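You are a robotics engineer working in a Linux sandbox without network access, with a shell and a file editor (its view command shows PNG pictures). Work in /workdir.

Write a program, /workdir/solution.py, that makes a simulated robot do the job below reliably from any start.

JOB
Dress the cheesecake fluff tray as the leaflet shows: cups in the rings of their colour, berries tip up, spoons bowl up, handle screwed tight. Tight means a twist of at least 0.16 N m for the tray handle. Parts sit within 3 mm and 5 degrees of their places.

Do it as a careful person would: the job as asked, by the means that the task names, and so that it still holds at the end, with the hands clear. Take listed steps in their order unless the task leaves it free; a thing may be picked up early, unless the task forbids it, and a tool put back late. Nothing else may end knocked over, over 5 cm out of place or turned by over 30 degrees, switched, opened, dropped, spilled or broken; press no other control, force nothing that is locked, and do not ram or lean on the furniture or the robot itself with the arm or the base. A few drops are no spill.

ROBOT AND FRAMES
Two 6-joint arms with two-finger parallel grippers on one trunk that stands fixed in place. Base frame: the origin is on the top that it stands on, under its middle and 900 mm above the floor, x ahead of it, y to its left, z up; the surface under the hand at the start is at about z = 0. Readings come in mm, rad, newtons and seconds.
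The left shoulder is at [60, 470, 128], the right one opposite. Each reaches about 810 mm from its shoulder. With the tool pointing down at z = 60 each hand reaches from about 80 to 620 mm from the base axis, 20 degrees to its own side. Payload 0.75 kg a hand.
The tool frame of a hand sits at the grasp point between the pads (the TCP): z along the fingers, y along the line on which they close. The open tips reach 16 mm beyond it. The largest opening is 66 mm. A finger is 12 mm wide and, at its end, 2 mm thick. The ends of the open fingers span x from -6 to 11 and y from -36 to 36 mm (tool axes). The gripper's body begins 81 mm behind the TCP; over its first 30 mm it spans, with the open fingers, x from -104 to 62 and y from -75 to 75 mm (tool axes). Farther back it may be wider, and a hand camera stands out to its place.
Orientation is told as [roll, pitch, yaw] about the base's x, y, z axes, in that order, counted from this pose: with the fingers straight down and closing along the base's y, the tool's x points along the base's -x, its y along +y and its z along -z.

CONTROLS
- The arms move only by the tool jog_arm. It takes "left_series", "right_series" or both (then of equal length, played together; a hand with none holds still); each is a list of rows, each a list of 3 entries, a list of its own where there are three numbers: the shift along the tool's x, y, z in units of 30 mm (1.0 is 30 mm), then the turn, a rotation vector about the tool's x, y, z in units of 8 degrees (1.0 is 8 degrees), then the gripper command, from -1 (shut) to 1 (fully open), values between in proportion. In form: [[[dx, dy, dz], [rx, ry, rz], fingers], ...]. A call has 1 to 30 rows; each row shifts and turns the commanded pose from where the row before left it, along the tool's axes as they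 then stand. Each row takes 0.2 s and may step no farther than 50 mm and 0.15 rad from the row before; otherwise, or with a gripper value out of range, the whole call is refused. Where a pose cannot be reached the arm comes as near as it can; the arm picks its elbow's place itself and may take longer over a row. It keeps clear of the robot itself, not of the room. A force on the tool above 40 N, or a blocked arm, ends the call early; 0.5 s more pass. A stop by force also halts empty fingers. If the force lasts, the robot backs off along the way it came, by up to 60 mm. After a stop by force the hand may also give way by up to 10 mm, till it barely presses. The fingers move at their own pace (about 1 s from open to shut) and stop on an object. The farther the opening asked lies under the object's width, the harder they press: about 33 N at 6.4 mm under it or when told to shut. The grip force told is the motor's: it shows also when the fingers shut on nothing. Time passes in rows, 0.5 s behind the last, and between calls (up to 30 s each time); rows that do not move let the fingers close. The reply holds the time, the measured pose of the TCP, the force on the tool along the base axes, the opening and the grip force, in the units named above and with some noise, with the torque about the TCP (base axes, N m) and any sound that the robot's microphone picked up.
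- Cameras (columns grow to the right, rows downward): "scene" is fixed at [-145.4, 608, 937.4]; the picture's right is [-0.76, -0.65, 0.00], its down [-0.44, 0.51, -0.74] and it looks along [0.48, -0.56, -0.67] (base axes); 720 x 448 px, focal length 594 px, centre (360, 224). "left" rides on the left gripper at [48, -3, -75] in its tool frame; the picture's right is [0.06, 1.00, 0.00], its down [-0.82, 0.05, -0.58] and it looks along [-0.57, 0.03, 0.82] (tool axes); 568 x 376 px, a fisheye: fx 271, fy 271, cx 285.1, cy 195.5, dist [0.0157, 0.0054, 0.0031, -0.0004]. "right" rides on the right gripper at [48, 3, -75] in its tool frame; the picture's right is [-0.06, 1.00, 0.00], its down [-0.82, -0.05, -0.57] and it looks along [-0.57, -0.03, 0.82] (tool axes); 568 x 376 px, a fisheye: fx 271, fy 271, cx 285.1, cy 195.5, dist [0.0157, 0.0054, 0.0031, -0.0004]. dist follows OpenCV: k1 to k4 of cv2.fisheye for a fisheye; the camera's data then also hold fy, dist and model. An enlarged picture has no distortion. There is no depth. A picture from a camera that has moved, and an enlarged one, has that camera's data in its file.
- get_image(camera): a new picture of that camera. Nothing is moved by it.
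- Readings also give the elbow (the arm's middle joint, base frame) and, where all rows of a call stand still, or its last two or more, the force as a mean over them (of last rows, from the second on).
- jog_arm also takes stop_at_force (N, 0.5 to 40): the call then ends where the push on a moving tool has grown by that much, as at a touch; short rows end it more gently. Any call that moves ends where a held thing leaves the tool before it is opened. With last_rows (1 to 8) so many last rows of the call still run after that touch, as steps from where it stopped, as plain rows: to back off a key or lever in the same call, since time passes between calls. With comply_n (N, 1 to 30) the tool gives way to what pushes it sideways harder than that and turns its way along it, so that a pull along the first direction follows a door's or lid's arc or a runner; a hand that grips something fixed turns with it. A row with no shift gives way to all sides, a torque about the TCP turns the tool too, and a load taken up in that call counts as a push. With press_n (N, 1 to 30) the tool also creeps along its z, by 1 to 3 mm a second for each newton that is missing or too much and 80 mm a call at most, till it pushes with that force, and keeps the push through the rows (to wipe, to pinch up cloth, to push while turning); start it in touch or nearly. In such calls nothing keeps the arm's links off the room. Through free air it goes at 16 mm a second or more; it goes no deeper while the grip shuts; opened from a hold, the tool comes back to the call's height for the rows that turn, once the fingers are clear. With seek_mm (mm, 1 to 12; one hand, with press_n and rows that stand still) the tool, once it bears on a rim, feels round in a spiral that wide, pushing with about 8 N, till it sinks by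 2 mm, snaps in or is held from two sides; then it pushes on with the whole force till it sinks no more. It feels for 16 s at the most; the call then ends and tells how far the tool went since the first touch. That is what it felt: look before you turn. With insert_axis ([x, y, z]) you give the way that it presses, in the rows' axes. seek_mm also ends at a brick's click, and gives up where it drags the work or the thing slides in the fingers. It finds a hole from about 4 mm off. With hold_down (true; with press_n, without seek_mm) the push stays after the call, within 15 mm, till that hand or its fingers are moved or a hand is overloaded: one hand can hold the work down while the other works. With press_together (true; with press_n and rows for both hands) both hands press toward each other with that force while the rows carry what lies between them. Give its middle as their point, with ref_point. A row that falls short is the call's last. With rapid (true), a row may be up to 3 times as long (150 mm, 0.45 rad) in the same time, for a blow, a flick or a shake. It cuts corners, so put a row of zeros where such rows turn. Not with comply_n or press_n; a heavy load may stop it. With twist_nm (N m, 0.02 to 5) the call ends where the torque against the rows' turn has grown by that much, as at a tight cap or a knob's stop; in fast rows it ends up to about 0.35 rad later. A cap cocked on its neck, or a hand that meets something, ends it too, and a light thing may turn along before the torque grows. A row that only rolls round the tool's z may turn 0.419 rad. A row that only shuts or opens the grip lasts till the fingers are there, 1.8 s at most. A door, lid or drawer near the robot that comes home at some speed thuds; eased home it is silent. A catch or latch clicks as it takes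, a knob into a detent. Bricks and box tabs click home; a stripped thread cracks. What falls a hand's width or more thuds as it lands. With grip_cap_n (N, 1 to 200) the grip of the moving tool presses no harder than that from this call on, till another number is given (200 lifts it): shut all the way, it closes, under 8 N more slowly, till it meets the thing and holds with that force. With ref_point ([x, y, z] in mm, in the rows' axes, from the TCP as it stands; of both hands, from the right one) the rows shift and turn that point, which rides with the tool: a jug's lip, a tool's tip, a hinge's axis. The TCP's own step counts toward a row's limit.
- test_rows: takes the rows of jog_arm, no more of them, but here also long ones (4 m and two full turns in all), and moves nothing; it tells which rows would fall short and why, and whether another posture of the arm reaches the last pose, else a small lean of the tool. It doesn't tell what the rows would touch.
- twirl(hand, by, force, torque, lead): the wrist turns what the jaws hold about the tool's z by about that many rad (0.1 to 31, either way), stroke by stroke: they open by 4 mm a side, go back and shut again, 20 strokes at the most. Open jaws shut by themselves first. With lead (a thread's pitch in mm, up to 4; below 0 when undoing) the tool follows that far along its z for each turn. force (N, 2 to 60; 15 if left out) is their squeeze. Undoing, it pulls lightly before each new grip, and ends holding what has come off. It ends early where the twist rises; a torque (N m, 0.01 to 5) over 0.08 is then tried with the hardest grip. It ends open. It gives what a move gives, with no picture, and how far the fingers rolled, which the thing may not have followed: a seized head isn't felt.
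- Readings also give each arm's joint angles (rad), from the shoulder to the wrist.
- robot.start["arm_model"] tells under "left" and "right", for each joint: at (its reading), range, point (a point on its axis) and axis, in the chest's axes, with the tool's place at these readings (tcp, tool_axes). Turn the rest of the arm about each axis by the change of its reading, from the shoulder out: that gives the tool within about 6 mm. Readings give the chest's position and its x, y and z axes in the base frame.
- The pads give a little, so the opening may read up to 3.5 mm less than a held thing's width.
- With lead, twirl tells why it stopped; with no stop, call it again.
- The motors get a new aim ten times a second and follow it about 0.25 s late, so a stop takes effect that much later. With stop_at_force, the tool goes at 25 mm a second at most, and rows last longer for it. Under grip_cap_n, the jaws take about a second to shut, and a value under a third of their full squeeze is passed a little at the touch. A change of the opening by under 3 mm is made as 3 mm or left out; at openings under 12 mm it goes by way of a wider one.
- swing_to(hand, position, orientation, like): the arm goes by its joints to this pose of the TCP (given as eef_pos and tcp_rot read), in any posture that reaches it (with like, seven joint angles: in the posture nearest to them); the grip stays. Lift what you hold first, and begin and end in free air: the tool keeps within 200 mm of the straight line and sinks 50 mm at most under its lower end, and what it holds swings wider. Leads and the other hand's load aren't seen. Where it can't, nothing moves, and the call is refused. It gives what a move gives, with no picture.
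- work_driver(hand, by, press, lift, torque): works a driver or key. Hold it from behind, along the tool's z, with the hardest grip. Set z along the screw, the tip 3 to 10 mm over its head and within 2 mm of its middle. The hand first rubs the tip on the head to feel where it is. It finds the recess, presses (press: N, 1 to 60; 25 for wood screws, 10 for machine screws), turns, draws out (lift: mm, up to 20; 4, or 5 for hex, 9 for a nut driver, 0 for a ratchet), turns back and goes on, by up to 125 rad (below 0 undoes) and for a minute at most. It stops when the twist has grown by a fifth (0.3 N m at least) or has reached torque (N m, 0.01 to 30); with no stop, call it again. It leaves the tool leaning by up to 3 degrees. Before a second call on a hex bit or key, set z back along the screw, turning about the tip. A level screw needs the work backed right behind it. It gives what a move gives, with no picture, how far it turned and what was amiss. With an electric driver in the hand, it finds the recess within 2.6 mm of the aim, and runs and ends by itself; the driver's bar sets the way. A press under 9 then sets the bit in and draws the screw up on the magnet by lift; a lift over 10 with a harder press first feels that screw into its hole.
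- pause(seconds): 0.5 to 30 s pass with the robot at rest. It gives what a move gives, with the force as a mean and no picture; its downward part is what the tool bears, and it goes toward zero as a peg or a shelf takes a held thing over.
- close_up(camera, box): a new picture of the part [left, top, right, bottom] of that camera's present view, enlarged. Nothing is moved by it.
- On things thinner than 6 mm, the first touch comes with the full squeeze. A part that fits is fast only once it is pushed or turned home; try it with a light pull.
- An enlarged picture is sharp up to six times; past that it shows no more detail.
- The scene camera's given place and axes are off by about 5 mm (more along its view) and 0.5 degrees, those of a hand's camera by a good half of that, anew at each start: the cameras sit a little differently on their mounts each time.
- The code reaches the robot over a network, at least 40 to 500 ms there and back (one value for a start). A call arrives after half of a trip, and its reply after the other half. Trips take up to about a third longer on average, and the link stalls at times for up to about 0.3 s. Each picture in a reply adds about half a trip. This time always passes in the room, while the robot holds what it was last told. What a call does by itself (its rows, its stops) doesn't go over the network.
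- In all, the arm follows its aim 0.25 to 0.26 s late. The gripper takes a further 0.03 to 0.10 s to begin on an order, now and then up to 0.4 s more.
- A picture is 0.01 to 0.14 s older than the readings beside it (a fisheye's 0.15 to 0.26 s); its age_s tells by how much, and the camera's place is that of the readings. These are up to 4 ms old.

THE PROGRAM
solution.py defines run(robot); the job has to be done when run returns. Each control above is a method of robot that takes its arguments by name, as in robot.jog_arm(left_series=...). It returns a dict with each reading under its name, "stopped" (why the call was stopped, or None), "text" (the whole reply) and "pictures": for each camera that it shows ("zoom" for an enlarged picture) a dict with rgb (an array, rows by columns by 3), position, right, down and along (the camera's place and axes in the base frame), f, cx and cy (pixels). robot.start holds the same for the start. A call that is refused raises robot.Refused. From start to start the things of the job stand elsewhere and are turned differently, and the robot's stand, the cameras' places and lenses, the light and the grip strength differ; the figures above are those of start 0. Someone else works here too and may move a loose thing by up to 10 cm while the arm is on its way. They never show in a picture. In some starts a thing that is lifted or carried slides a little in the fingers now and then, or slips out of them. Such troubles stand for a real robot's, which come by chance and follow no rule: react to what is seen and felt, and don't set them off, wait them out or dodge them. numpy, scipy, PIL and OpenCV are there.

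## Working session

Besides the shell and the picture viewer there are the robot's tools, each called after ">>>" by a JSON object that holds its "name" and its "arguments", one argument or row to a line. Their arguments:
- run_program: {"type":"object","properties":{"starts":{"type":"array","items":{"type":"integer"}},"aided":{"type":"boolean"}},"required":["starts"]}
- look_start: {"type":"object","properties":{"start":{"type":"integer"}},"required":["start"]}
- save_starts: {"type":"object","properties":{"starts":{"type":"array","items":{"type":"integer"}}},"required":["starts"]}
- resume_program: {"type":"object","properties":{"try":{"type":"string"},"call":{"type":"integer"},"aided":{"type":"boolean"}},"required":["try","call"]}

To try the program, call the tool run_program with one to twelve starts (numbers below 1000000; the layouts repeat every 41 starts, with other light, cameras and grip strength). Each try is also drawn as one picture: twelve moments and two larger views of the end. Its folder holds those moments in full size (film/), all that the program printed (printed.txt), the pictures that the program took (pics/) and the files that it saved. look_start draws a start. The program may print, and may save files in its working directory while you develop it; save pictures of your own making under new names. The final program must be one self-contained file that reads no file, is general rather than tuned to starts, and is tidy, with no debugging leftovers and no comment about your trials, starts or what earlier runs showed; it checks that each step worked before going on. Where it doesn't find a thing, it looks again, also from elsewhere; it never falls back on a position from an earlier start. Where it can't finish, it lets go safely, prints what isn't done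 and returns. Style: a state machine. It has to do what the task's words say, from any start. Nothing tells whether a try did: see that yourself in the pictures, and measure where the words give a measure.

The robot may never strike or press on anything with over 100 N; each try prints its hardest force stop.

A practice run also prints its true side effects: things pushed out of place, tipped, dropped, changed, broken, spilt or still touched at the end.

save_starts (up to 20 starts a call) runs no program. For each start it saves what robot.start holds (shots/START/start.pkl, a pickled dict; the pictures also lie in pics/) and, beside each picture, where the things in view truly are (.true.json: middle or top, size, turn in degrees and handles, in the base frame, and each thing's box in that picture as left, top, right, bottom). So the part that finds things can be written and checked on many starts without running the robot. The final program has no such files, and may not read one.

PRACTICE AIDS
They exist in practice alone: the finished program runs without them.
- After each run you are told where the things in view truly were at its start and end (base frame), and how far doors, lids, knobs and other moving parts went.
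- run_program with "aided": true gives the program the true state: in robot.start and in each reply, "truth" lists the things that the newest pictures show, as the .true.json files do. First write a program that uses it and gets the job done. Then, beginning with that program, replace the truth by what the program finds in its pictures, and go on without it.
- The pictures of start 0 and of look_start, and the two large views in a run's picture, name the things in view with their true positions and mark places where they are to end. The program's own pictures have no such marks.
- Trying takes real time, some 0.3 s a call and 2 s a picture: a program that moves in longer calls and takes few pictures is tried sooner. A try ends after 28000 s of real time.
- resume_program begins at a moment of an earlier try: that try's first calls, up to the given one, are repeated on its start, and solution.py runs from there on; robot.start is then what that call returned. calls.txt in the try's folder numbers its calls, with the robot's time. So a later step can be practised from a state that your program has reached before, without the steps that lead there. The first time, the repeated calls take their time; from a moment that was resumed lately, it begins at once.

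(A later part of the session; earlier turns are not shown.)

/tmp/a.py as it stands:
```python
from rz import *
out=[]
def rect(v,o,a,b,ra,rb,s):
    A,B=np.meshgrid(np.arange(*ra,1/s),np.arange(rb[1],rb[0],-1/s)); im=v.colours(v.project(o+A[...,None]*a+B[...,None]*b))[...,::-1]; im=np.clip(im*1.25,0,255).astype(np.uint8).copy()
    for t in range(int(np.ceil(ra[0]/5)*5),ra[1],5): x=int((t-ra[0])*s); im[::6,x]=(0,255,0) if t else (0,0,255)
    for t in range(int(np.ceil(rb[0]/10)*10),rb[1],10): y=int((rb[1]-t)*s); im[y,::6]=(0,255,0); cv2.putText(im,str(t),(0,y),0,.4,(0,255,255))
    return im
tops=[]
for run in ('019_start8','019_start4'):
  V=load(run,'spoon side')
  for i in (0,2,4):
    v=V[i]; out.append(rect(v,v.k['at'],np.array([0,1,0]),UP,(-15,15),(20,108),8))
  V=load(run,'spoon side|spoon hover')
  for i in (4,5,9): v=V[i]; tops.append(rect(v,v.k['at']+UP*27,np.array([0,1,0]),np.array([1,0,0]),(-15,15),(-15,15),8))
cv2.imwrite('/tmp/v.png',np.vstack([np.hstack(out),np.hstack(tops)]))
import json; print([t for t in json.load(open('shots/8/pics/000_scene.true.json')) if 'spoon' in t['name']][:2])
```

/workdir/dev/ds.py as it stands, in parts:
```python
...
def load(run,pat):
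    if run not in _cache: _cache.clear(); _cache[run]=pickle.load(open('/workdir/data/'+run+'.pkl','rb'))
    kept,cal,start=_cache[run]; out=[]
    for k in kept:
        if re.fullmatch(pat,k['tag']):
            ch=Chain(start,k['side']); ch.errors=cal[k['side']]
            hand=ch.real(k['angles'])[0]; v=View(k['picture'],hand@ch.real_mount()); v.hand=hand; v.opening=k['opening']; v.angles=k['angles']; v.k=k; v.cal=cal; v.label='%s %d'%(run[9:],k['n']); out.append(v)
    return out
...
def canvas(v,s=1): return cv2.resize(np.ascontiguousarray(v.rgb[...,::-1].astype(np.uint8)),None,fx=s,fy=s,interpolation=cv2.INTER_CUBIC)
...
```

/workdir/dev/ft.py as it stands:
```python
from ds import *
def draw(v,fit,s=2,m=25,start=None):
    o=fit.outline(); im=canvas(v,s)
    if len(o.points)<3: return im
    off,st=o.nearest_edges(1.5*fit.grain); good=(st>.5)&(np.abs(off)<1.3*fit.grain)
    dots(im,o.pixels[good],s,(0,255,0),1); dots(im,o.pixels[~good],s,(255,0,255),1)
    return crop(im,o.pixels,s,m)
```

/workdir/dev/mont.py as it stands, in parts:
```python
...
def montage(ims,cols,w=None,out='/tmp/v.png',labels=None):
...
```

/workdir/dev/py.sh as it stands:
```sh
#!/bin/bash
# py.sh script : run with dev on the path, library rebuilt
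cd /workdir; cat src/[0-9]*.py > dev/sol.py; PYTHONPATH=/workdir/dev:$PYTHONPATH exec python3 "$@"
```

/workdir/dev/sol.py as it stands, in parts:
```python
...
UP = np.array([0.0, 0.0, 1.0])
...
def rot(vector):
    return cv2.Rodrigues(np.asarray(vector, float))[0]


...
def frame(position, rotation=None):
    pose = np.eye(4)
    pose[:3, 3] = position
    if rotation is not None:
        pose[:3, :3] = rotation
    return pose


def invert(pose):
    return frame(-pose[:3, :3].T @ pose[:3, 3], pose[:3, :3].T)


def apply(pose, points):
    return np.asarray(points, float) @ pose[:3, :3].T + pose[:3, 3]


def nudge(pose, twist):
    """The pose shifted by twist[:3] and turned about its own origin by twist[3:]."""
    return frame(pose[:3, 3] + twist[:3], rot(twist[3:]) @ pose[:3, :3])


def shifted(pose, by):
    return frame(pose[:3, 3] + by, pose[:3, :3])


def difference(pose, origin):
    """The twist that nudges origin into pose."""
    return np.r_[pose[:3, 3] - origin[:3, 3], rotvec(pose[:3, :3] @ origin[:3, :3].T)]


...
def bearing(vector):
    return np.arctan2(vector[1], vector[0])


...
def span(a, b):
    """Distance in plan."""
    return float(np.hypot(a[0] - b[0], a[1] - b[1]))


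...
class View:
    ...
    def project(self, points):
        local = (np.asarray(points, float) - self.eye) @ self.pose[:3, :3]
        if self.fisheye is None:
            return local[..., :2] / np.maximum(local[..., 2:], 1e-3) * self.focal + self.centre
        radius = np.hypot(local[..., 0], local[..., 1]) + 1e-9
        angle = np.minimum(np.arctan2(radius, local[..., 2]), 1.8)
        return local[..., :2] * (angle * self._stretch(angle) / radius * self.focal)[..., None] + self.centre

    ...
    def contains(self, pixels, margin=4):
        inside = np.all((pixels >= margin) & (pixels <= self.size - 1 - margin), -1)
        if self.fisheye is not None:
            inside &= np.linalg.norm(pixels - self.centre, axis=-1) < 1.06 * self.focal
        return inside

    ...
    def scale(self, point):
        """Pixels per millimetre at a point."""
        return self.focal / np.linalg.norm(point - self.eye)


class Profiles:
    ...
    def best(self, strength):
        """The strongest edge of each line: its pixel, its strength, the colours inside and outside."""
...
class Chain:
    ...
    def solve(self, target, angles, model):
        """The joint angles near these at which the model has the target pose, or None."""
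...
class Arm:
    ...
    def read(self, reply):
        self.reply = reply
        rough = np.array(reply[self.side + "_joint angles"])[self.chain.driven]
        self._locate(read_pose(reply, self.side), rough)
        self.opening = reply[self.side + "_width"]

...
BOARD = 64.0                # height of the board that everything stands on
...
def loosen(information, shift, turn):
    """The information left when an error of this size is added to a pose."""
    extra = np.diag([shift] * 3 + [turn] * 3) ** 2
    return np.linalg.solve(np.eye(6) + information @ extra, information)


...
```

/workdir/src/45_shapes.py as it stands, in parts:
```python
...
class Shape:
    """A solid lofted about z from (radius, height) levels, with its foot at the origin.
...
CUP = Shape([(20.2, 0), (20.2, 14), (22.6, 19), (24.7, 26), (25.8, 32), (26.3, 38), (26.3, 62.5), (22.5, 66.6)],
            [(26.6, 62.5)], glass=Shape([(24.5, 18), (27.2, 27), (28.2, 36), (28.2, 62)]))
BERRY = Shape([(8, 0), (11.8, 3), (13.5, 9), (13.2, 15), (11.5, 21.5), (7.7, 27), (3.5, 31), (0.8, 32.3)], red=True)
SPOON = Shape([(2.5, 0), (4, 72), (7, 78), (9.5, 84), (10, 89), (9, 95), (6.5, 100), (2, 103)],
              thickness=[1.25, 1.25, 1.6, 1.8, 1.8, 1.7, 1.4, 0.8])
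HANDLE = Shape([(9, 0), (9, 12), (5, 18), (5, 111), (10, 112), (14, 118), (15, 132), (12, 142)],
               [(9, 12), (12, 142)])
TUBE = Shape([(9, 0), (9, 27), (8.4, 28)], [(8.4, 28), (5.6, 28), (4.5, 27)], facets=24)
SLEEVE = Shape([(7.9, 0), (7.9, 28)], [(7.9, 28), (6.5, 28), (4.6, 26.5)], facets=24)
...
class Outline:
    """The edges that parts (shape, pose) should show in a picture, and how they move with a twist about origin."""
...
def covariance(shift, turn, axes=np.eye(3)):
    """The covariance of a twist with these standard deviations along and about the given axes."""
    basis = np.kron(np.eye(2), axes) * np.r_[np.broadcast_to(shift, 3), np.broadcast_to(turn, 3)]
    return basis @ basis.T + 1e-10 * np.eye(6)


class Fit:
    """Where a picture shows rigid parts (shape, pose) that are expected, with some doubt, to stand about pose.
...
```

View /tmp/v.png

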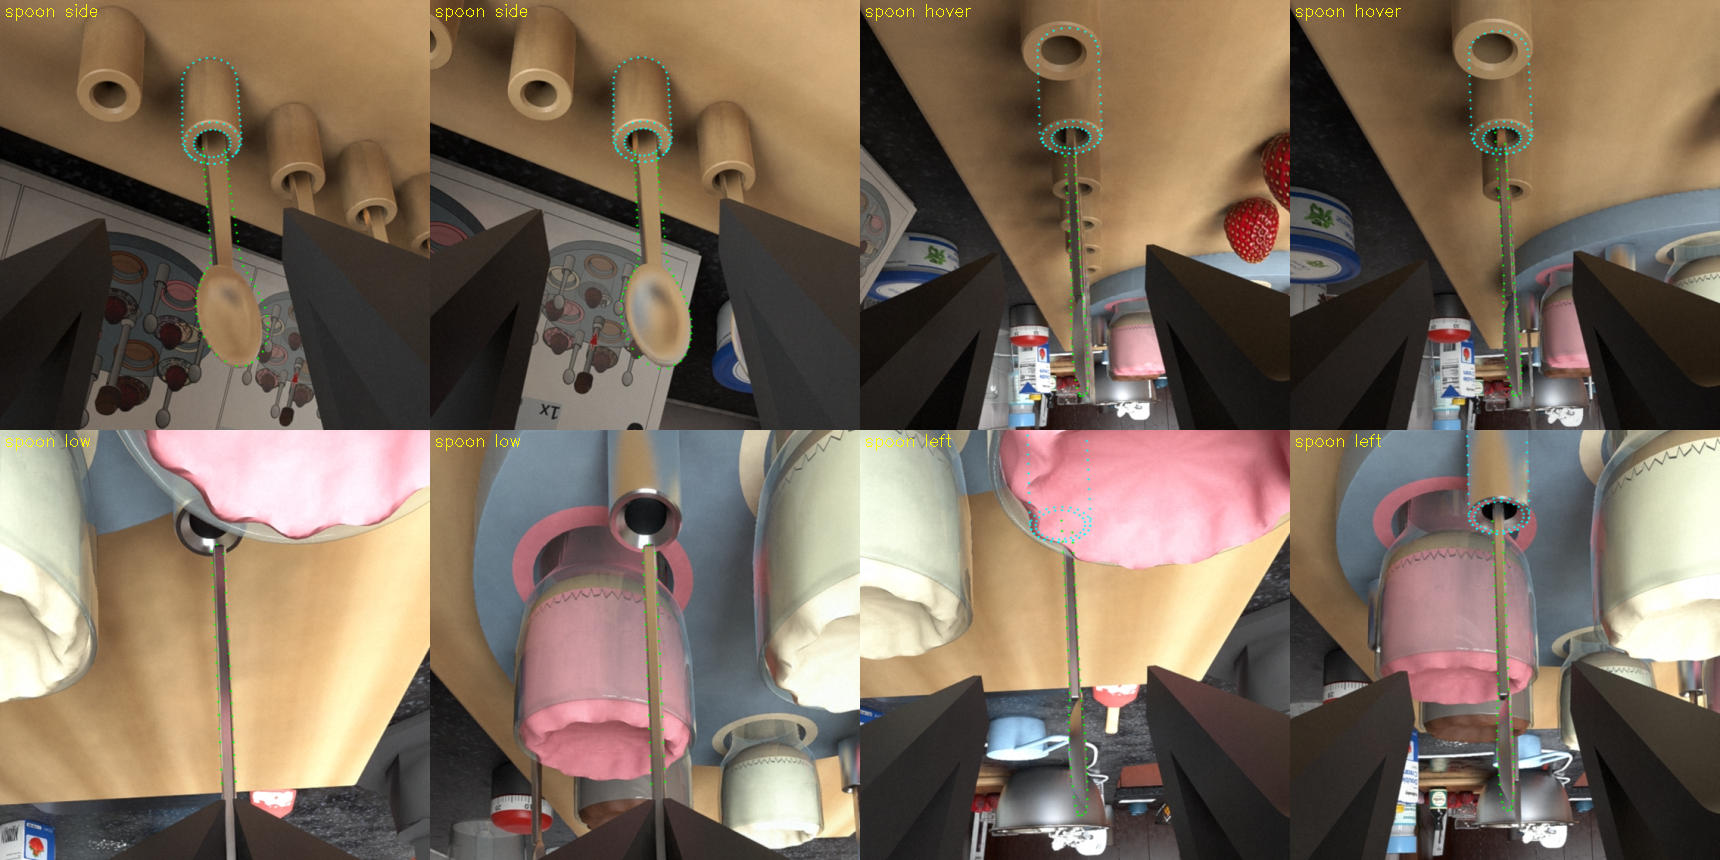

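```bash
cd /workdir && sed -i 's/(20,108)/(19,108)/' /tmp/a.py && bash dev/py.sh /tmp/a.py
```

```text
Traceback (most recent call last):
  File "/tmp/a.py", line 16, in <module>
    import json; print([t for t in json.load(open('shots/8/pics/000_scene.true.json')) if 'spoon' in t['name']][:2])
                                                                                                     ~^^^^^^^^
TypeError: string indices must be integers, not 'str'
```

View /tmp/v.png

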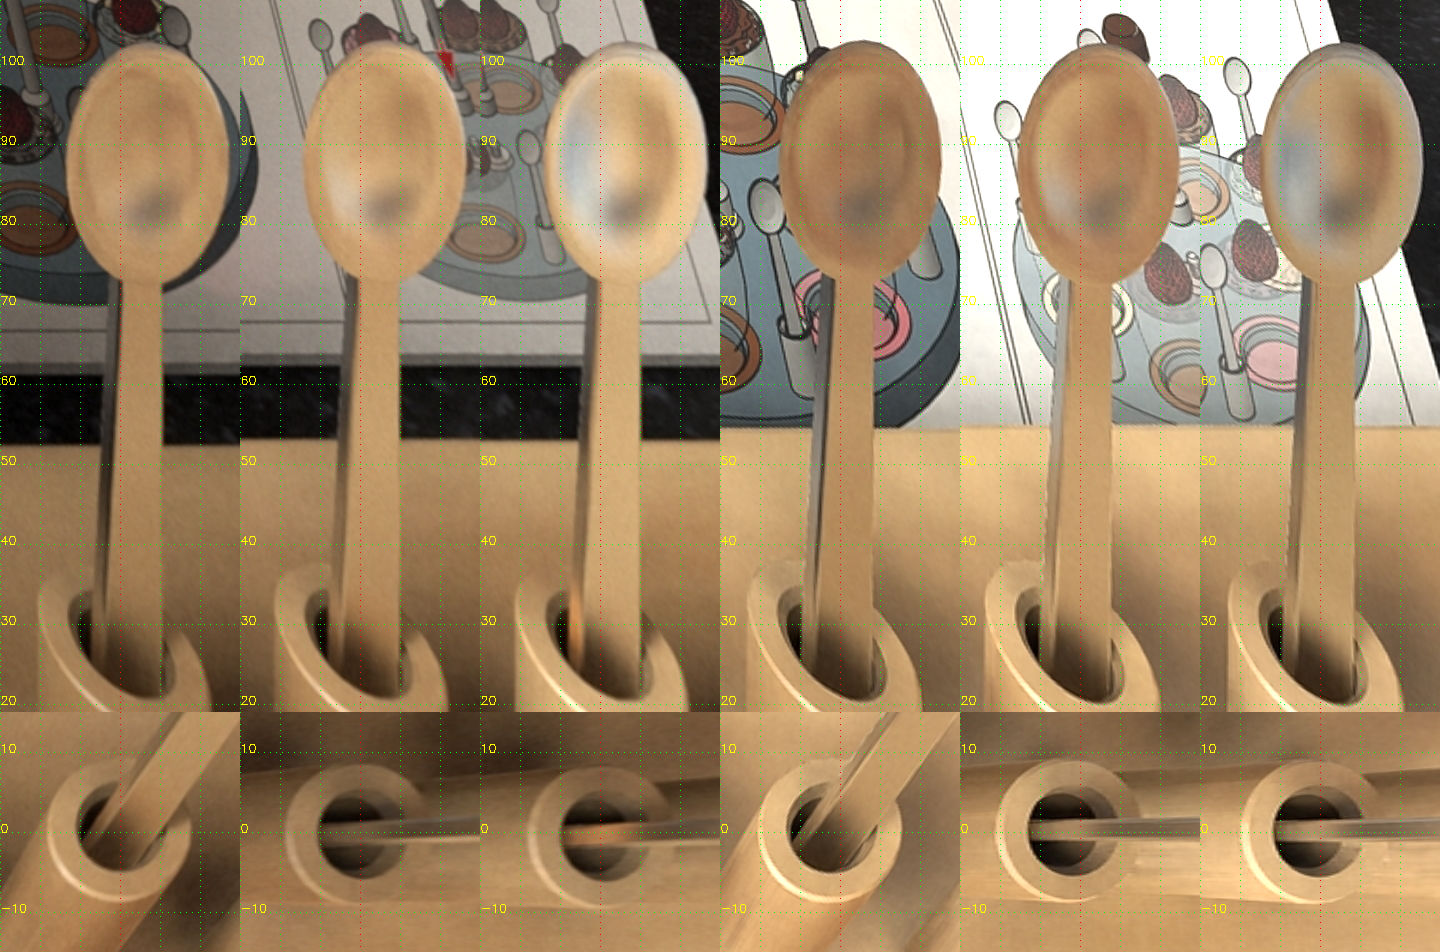

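```bash
cd /workdir && python3 - <<'E'
p='/workdir/src/45_shapes.py'; s=open(p).read()
a=s.index('SPOON = Shape'); b=s.index('HANDLE = Shape')
s=s[:a]+'''SPOON = Shape([(3.9, 0), (3.5, 28), (2.5, 73), (6, 76), (9, 81.5), (10, 88), (9, 94.5), (6, 100), (2.2, 102.6)],
              thickness=[1.25, 1.25, 1.25, 0.9, 0.7, 0.7, 0.7, 0.7, 0.6])
'''+s[b:]
s=s.replace("TUBE = Shape([(9, 0), (9, 27), (8.4, 28)], [(8.4, 28), (5.6, 28), (4.5, 27)], facets=24)","TUBE = Shape([(9, 0), (9, 26)], [(8.8, 26), (5.6, 26), (4.5, 25)], facets=24)")
s=s.replace("[(9, 0), (9, 12), (5, 18), (5, 111)","[(9, 0), (9, 12), (5, 19), (5, 111)")
s+='''def observe(views, parts, pose, doubt, others=()):
    """Weighs what several pictures show of the parts. Gives their pose, the doubt left and the mean score."""
    camera_doubt = covariance(1.3, 0.006)
    parts = [(shape, invert(pose) @ place) for shape, place in parts]
    borne_out = shown = 0.0
    for view in views:
        fit = Fit(view, [(shape, pose @ place) for shape, place in parts], pose, doubt + camera_doubt, others)
        borne_out, shown = borne_out + fit.score * fit.shown, shown + fit.shown
        if fit.score > 0.3 and fit.shown > 0.3:
            pose = nudge(pose, doubt @ np.linalg.solve(doubt + camera_doubt, difference(fit.pose, pose)))
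            doubt = np.linalg.inv(np.linalg.inv(doubt) + loosen(fit.information, 1.3, 0.006))
    return pose, doubt, borne_out / max(shown, 0.8)


def scan(views, shape, pose, reach, others=(), count=12):
    """Slides a shape level, up to reach each way from pose. Gives (merit, pose) where it suits the pictures best."""
    step, tile = 2.5, 12
    tiles = np.ceil(2 * np.asarray(reach) / (step * tile)).astype(int) * [1, 1]
    cells = (np.stack(np.meshgrid(*map(np.arange, tiles * tile), indexing="ij"), -1) - (tiles * tile - 1) / 2) * step
    merit = np.zeros(cells.shape[:2])
    for i, j in np.ndindex(*tiles):
        block = np.s_[i * tile:(i + 1) * tile, j * tile:(j + 1) * tile]
        middle = cells[block].mean((0, 1))
        place, shown = shifted(pose, np.r_[middle, 0]), 0.0
        for view in views:
            if not view.contains(view.project(apply(place, UP * shape.height / 2)), -15):
                continue
            outline = Outline(view, [(shape, place)], place[:3, 3], others)
            if outline.shown > 0.25:
                moved = outline.pixels + np.einsum("nkj,abj->abnk", outline.motion[..., :2], cells[block] - middle)
                blur = max(1, round(view.scale(place[:3, 3]) * step / 2.5))
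                response = np.clip(outline.response(moved, blur), -0.5, 1.0)
                merit[block] += outline.shown * response @ outline.lengths / outline.lengths.sum()
                shown += outline.shown
        merit[block] /= shown + 0.3
    peaks = np.argwhere(merit == cv2.dilate(merit, np.ones((7, 7))))
    peaks = sorted(map(tuple, peaks), key=lambda peak: -merit[peak])[:count]
    return [(merit[peak], shifted(pose, np.r_[cells[peak], 0])) for peak in peaks]


'''
open(p,'w').write(s)
E
cat > /tmp/a.py <<'E'
from ft import *
for run in ('019_start8','019_start2','019_start4','019_start9'):
  V=load(run,'over|overz'); c=V[0].cal['tray'][:3,3]; dy=c[1]+10
  truth={CUP:[(240,205),(430,205),(335,205),(240,310),(335,310),(430,310)],BERRY:[(345,-210.5),(283,-210),(345,-272),(283,-272),(345,-334),(283,-334)],TUBE:[(435,-364+34*i) for i in range(6)],HANDLE:[(220,-355)]}
  for name,sh,side,sg,zoom in (('cup',CUP,'left',1,1),('berry',BERRY,'right',-1,1),('tube',TUBE,'right',-1,1),('tube',TUBE,'right',-1,0),('handle',HANDLE,'right',-1,1)):
    vs=[v for v in V if v.k['side']==side and (zoom or v.k['tag']=='over')]; t0=time.time()
    r=scan(vs,sh,frame([c[0],c[1]+sg*290,BOARD]),(190,170),count=len(truth[sh])+3); t1=time.time(); o=[]
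    for m,p in r:
        q,D,sc=observe(vs,[(sh,p)],p,covariance([3,3,.5],[.003,.003,0]))
        e=min(span(q[:3,3],(x,y+dy)) for x,y in truth[sh]); o.append('%.2f/%.2f:%.1f'%(m,sc,e) if e<8 else '[%.2f/%.2f]'%(m,sc))
    print(run[4:],name,' '.join(o),'%.1fs %.1fs'%(t1-t0,time.time()-t1))
E
bash dev/py.sh /tmp/a.py
```

```text
start8 cup 0.57/0.71:1.5 0.53/0.58:1.1 0.45/0.67:1.1 0.44/0.58:1.8 0.32/0.51:2.5 0.30/0.51:1.5 [0.25/0.29] [0.24/0.36] [0.20/0.28] 1.2s 2.6s
start8 berry 0.87/0.87:0.4 0.82/0.81:0.9 0.81/0.91:0.6 0.81/0.83:1.4 0.75/0.91:1.1 0.67/0.86:1.5 [0.02/0.04] [0.01/0.03] [0.01/0.03] 0.6s 1.0s
start8 tube [0.39/0.51] 0.38/0.56:0.4 0.34/0.52:0.3 [0.34/0.46] [0.33/0.40] [0.32/0.41] [0.31/0.39] 0.29/0.47:0.3 0.28/0.47:0.6 0.8s 1.9s
start8 tube [0.39/0.51] 0.36/0.55:0.5 [0.35/0.43] [0.35/0.45] [0.33/0.40] [0.33/0.44] [0.32/0.41] [0.31/0.39] 0.30/0.50:0.5 0.6s 1.5s
start8 handle 0.44/0.74:0.3 [0.22/0.26] [0.15/0.27] [0.15/0.33] 1.4s 1.2s
start2 cup 0.49/0.67:1.3 0.47/0.65:0.7 0.45/0.55:0.7 0.38/0.54:0.9 0.36/0.60:0.5 0.29/0.46:2.0 [0.23/0.28] [0.20/0.31] [0.19/0.32] 1.6s 3.7s
start2 berry 0.83/0.84:0.9 0.83/0.82:1.3 0.80/0.87:1.1 0.78/0.94:1.1 0.73/0.93:0.7 0.62/0.88:1.3 [0.03/0.06] [0.03/0.05] [0.01/0.02] 0.6s 1.1s
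start2 tube 0.36/0.52:1.3 0.35/0.49:1.7 [0.34/0.49] [0.33/0.46] 0.32/0.48:1.9 [0.32/0.43] 0.31/0.52:1.6 [0.31/0.43] [0.29/0.41] 0.8s 2.0s
start2 tube [0.35/0.42] 0.35/0.51:1.5 [0.34/0.49] [0.33/0.42] [0.33/0.46] [0.33/0.43] 0.32/0.46:2.5 [0.31/0.43] 0.29/0.48:2.0 0.6s 1.7s
start2 handle 0.46/0.76:0.8 [0.17/0.23] [0.15/0.16] [0.15/0.23] 1.4s 1.1s
start4 cup 0.51/0.70:0.4 0.50/0.57:1.6 0.48/0.67:1.2 0.40/0.54:3.2 0.36/0.60:0.1 0.34/0.54:0.3 [0.28/0.29] [0.24/0.37] [0.19/0.28] 1.1s 2.4s
start4 berry 0.85/0.84:1.5 0.81/0.88:1.1 0.78/0.94:1.3 0.76/0.81:1.1 0.73/0.95:0.8 0.65/0.92:1.0 [0.02/0.03] [0.01/0.02] [0.01/0.02] 0.6s 0.9s
start4 tube 0.40/0.58:1.3 [0.33/0.50] 0.33/0.48:1.7 [0.32/0.42] [0.32/0.45] 0.31/0.53:1.4 0.30/0.52:1.5 [0.30/0.42] [0.30/0.38] 0.8s 1.8s
start4 tube 0.39/0.57:1.4 [0.34/0.43] [0.33/0.50] [0.33/0.41] [0.32/0.45] [0.32/0.45] 0.31/0.50:1.3 [0.30/0.38] [0.28/0.42] 0.6s 1.5s
start4 handle 0.45/0.78:0.7 [0.18/0.29] [0.17/0.29] [0.16/0.32] 1.4s 1.3s
start9 cup 0.51/0.69:1.6 0.49/0.55:0.9 0.48/0.67:1.2 0.41/0.57:0.5 0.34/0.54:0.9 0.33/0.52:0.9 [0.24/0.28] [0.21/0.34] [0.19/0.24] 1.2s 2.7s
start9 berry 0.84/0.83:1.2 0.82/0.82:1.5 0.82/0.86:1.1 0.80/0.92:1.1 0.73/0.89:1.6 0.71/0.92:1.2 [0.01/0.03] [0.01/0.02] [0.00/0.01] 0.6s 1.0s
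start9 tube 0.40/0.56:1.4 [0.37/0.54] [0.33/0.44] [0.32/0.40] [0.31/0.38] [0.31/0.44] [0.29/0.44] [0.29/0.36] 0.29/0.49:1.9 0.9s 1.9s
start9 tube 0.38/0.55:1.5 [0.37/0.54] [0.35/0.42] [0.34/0.41] [0.34/0.44] [0.33/0.44] [0.31/0.38] [0.29/0.36] [0.26/0.39] 0.6s 1.5s
start9 handle 0.42/0.77:0.8 [0.18/0.27] [0.18/0.35] [0.15/0.35] 1.4s 1.2s
```

```bash
cd /workdir && python3 - <<'E'
p='/workdir/src/45_shapes.py'; s=open(p).read()
s=s.replace('def scan(views, shape, pose, reach, others=(), count=12):\n    """Slides a shape level, up to reach each way from pose. Gives (merit, pose) where it suits the pictures best."""','def scan(views, shapes, pose, reach, others=(), count=12):\n    """Slides shapes level, up to reach each way from pose. Gives (merit, pose) where they suit the pictures best."""')
s=s.replace("apply(place, UP * shape.height / 2)), -15)","apply(place, UP * shapes[0].height / 2)), -15)").replace("outline = Outline(view, [(shape, place)], place[:3, 3], others)","outline = Outline(view, [(shape, place) for shape in shapes], place[:3, 3], others)")
open(p,'w').write(s)
E
cat > /tmp/a.py <<'E'
from ft import *
for run in ('019_start8','019_start2','019_start4','019_start9'):
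  V=load(run,'over|overz'); c=V[0].cal['tray'][:3,3]; dy=c[1]+10
  oth=[(BERRY,frame([x,y+dy,64])) for x,y in [(345,-210.5),(283,-210),(345,-272),(283,-272),(345,-334),(283,-334)]]
  for zoom,yaw in ((1,0),(0,0),(1,90)):
    vs=[v for v in V if v.k['side']=='right' and (zoom or v.k['tag']=='over')]; t0=time.time()
    r=scan(vs,[SPOON,TUBE],frame([c[0],c[1]-290,BOARD],rot(UP*np.radians(yaw))),(190,170),oth,count=11); t1=time.time(); o=[]
    for m,p in r:
        q,D,sc=observe(vs,[(SPOON,p),(TUBE,p)],p,covariance([3,3,.5],[.003,.003,0.2]),oth)
        e=min(span(q[:3,3],(435,-364+34*i+dy)) for i in range(6)); o.append('%.2f/%.2f:%.1f,%d'%(m,sc,e,np.degrees(bearing(q[:3,0]))) if e<8 else '[%.2f/%.2f]'%(m,sc))
    print(run[4:],zoom,yaw,' '.join(o),'%.1fs %.1fs'%(t1-t0,time.time()-t1))
for run in ('020_start1','020_start3','020_start4','020_start5','020_start6','020_start7','020_start10','020_start11'):
    for v in load(run,'moved|dropped'): print(run,v.k['tag'],v.k['n'],v.hand[:3,3])
V=[v for run in ('020_start3','020_start4') for v in load(run,'moved|dropped')]
montage([canvas(v) for v in V],3,500,labels=[v.k['tag'] for v in V])
E
bash dev/py.sh /tmp/a.py; grep -h -i "moved\|TROUBLE\|lies\|SLID" runs/019*/printed.txt runs/020*/printed.txt
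```

```text
start8 1 0 0.35/0.49:0.4,-7 0.33/0.47:0.6,-3 0.28/0.46:1.0,4 0.26/0.45:1.0,4 0.26/0.40:0.2,5 0.25/0.37:0.6,2 [0.23/0.32] [0.22/0.36] [0.22/0.39] [0.19/0.30] [0.16/0.28] 1.3s 3.7s
start8 0 0 0.34/0.48:0.5,-4 0.30/0.44:1.0,-3 0.28/0.43:1.1,-2 0.24/0.40:1.6,-3 [0.23/0.32] 0.23/0.38:0.4,0 [0.23/0.33] 0.22/0.35:1.1,-4 [0.22/0.39] [0.19/0.32] [0.19/0.30] 1.0s 2.8s
start8 1 90 0.26/0.42:0.2,83 [0.23/0.33] [0.21/0.32] [0.20/0.27] 0.20/0.35:0.3,98 [0.20/0.27] 0.19/0.39:0.5,99 [0.19/0.28] [0.18/0.10] 0.18/0.36:1.4,94 [0.18/0.30] 1.1s 2.4s
start2 1 0 0.28/0.44:0.5,-5 0.27/0.44:0.8,-14 0.27/0.41:0.9,8 0.25/0.39:1.3,5 0.23/0.42:0.3,0 [0.22/0.33] [0.22/0.36] [0.21/0.36] 0.20/0.37:0.8,2 [0.19/0.30] [0.18/0.18] 1.2s 3.1s
start2 0 0 0.28/0.43:0.6,-5 0.24/0.44:0.7,-3 0.23/0.42:0.7,-5 0.23/0.39:0.8,2 [0.22/0.33] [0.21/0.33] [0.21/0.36] 0.21/0.36:1.4,0 [0.19/0.30] 0.19/0.37:0.8,0 [0.19/0.25] 1.0s 2.7s
start2 1 90 0.25/0.38:1.1,92 0.23/0.40:1.0,89 [0.23/0.33] [0.20/0.30] 0.19/0.35:1.7,96 [0.18/0.26] [0.18/0.32] [0.17/0.32] 0.17/0.31:1.3,73 [0.17/0.15] [0.16/0.19] 1.1s 2.8s
start4 1 0 0.30/0.49:1.0,0 0.29/0.49:1.1,-2 0.26/0.42:0.8,6 0.26/0.45:1.2,7 0.25/0.43:0.5,5 0.22/0.43:0.6,0 [0.21/0.39] [0.20/0.39] [0.20/0.34] [0.18/0.31] [0.17/0.27] 1.2s 3.4s
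start4 0 0 0.29/0.46:1.1,-1 0.27/0.48:0.9,3 0.23/0.40:0.3,3 0.22/0.42:0.2,-2 0.22/0.40:0.9,6 [0.21/0.39] [0.21/0.36] 0.20/0.41:0.4,4 [0.20/0.34] [0.18/0.26] [0.18/0.31] 1.0s 2.7s
start4 1 90 0.27/0.41:1.3,90 [0.23/0.34] [0.21/0.31] 0.20/0.41:1.4,83 [0.20/0.34] [0.20/0.31] [0.17/0.28] 0.17/0.37:1.7,98 [0.17/0.30] 0.17/0.32:1.2,93 [0.17/0.31] 1.1s 2.8s
start9 1 0 0.35/0.48:1.1,-14 0.30/0.46:0.8,0 0.29/0.41:1.0,6 0.27/0.41:0.5,1 0.25/0.39:0.9,3 [0.24/0.37] 0.23/0.43:1.2,3 [0.21/0.30] [0.21/0.40] [0.20/0.31] [0.17/0.29] 1.3s 3.4s
start9 0 0 0.32/0.47:0.9,-5 0.30/0.43:0.5,-4 0.26/0.40:0.8,-3 0.26/0.38:0.8,1 [0.23/0.34] 0.22/0.39:1.5,-3 [0.21/0.30] [0.21/0.40] [0.20/0.31] 0.20/0.37:0.8,0 [0.19/0.28] 1.0s 2.9s
start9 1 90 0.28/0.40:1.4,85 [0.22/0.35] [0.20/0.27] 0.20/0.38:1.4,98 [0.20/0.33] [0.18/0.29] [0.18/0.28] [0.18/0.30] [0.18/0.34] 0.17/0.33:2.1,88 [0.17/0.27] 1.1s 2.5s
020_start3 dropped 275 [ 244.1 -335.4  277.9]
020_start4 dropped 227 [ 238.3 -308.5  276.2]
020_start10 moved 99 [412.5 321.6 180.2]
r 9 True 1.7 l 10 True 2.4 cup 3 TROUBLE 76 no route hand [394.43 -51.19 170.03]
ENDED 76 Trouble('no route')
r 9 True 1.2 l 10 True 1.6 cup 5 MOVED 98 [430. 310.  64.] ([397.0, 260.0, 98.0], -98.0, 0)
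r 8 True 0.8 l 9 True 1.3 handle TROUBLE 256 no route hand [324.26 -39.6  180.88]
ENDED 256 Trouble('no route')
r 10 True 1.3 l 10 True 1.4 cup 0 SLID 54 [-0.17  0.32 -5.36] 2
berry 0 SLID 209 [ 1.02 -1.84 -3.1 ] 1
berry 2 SLID 236 [-0.35  0.   -2.68] 1
berry 5 TROUBLE 271 stopped in row 7 (right hand): the held  hand [ 287.8  -301.25  194.23]
   lies None
r 10 True 1.0 l 9 True 1.5 cup 0 SLID 48 [-0.91  1.72 -7.34] 2
berry 1 SLID 201 [  25.91 -240.29  -76.87] 0
berry 2 SLID 214 [ -48.07 -302.81  -44.82] 0
berry 3 TROUBLE 223 stopped in row 5 (right hand): the held  hand [ 283.62 -269.84  217.81]
   lies None
berry 4 SLID 239 [  90.32 -283.68  -46.04] 0
r 10 True 1.7 l 9 True 1.1 cup 3 TROUBLE 74 no route hand [395.09 -50.18 168.06]
ENDED 74 Trouble('no route')
r 7 True 0.9 l 10 True 1.6 spoon 5 SLID 189 [-0.88  1.15 -3.25] 2
handle TROUBLE 269 no route hand [324.76 -39.48 184.93]
ENDED 269 Trouble('no route')
```

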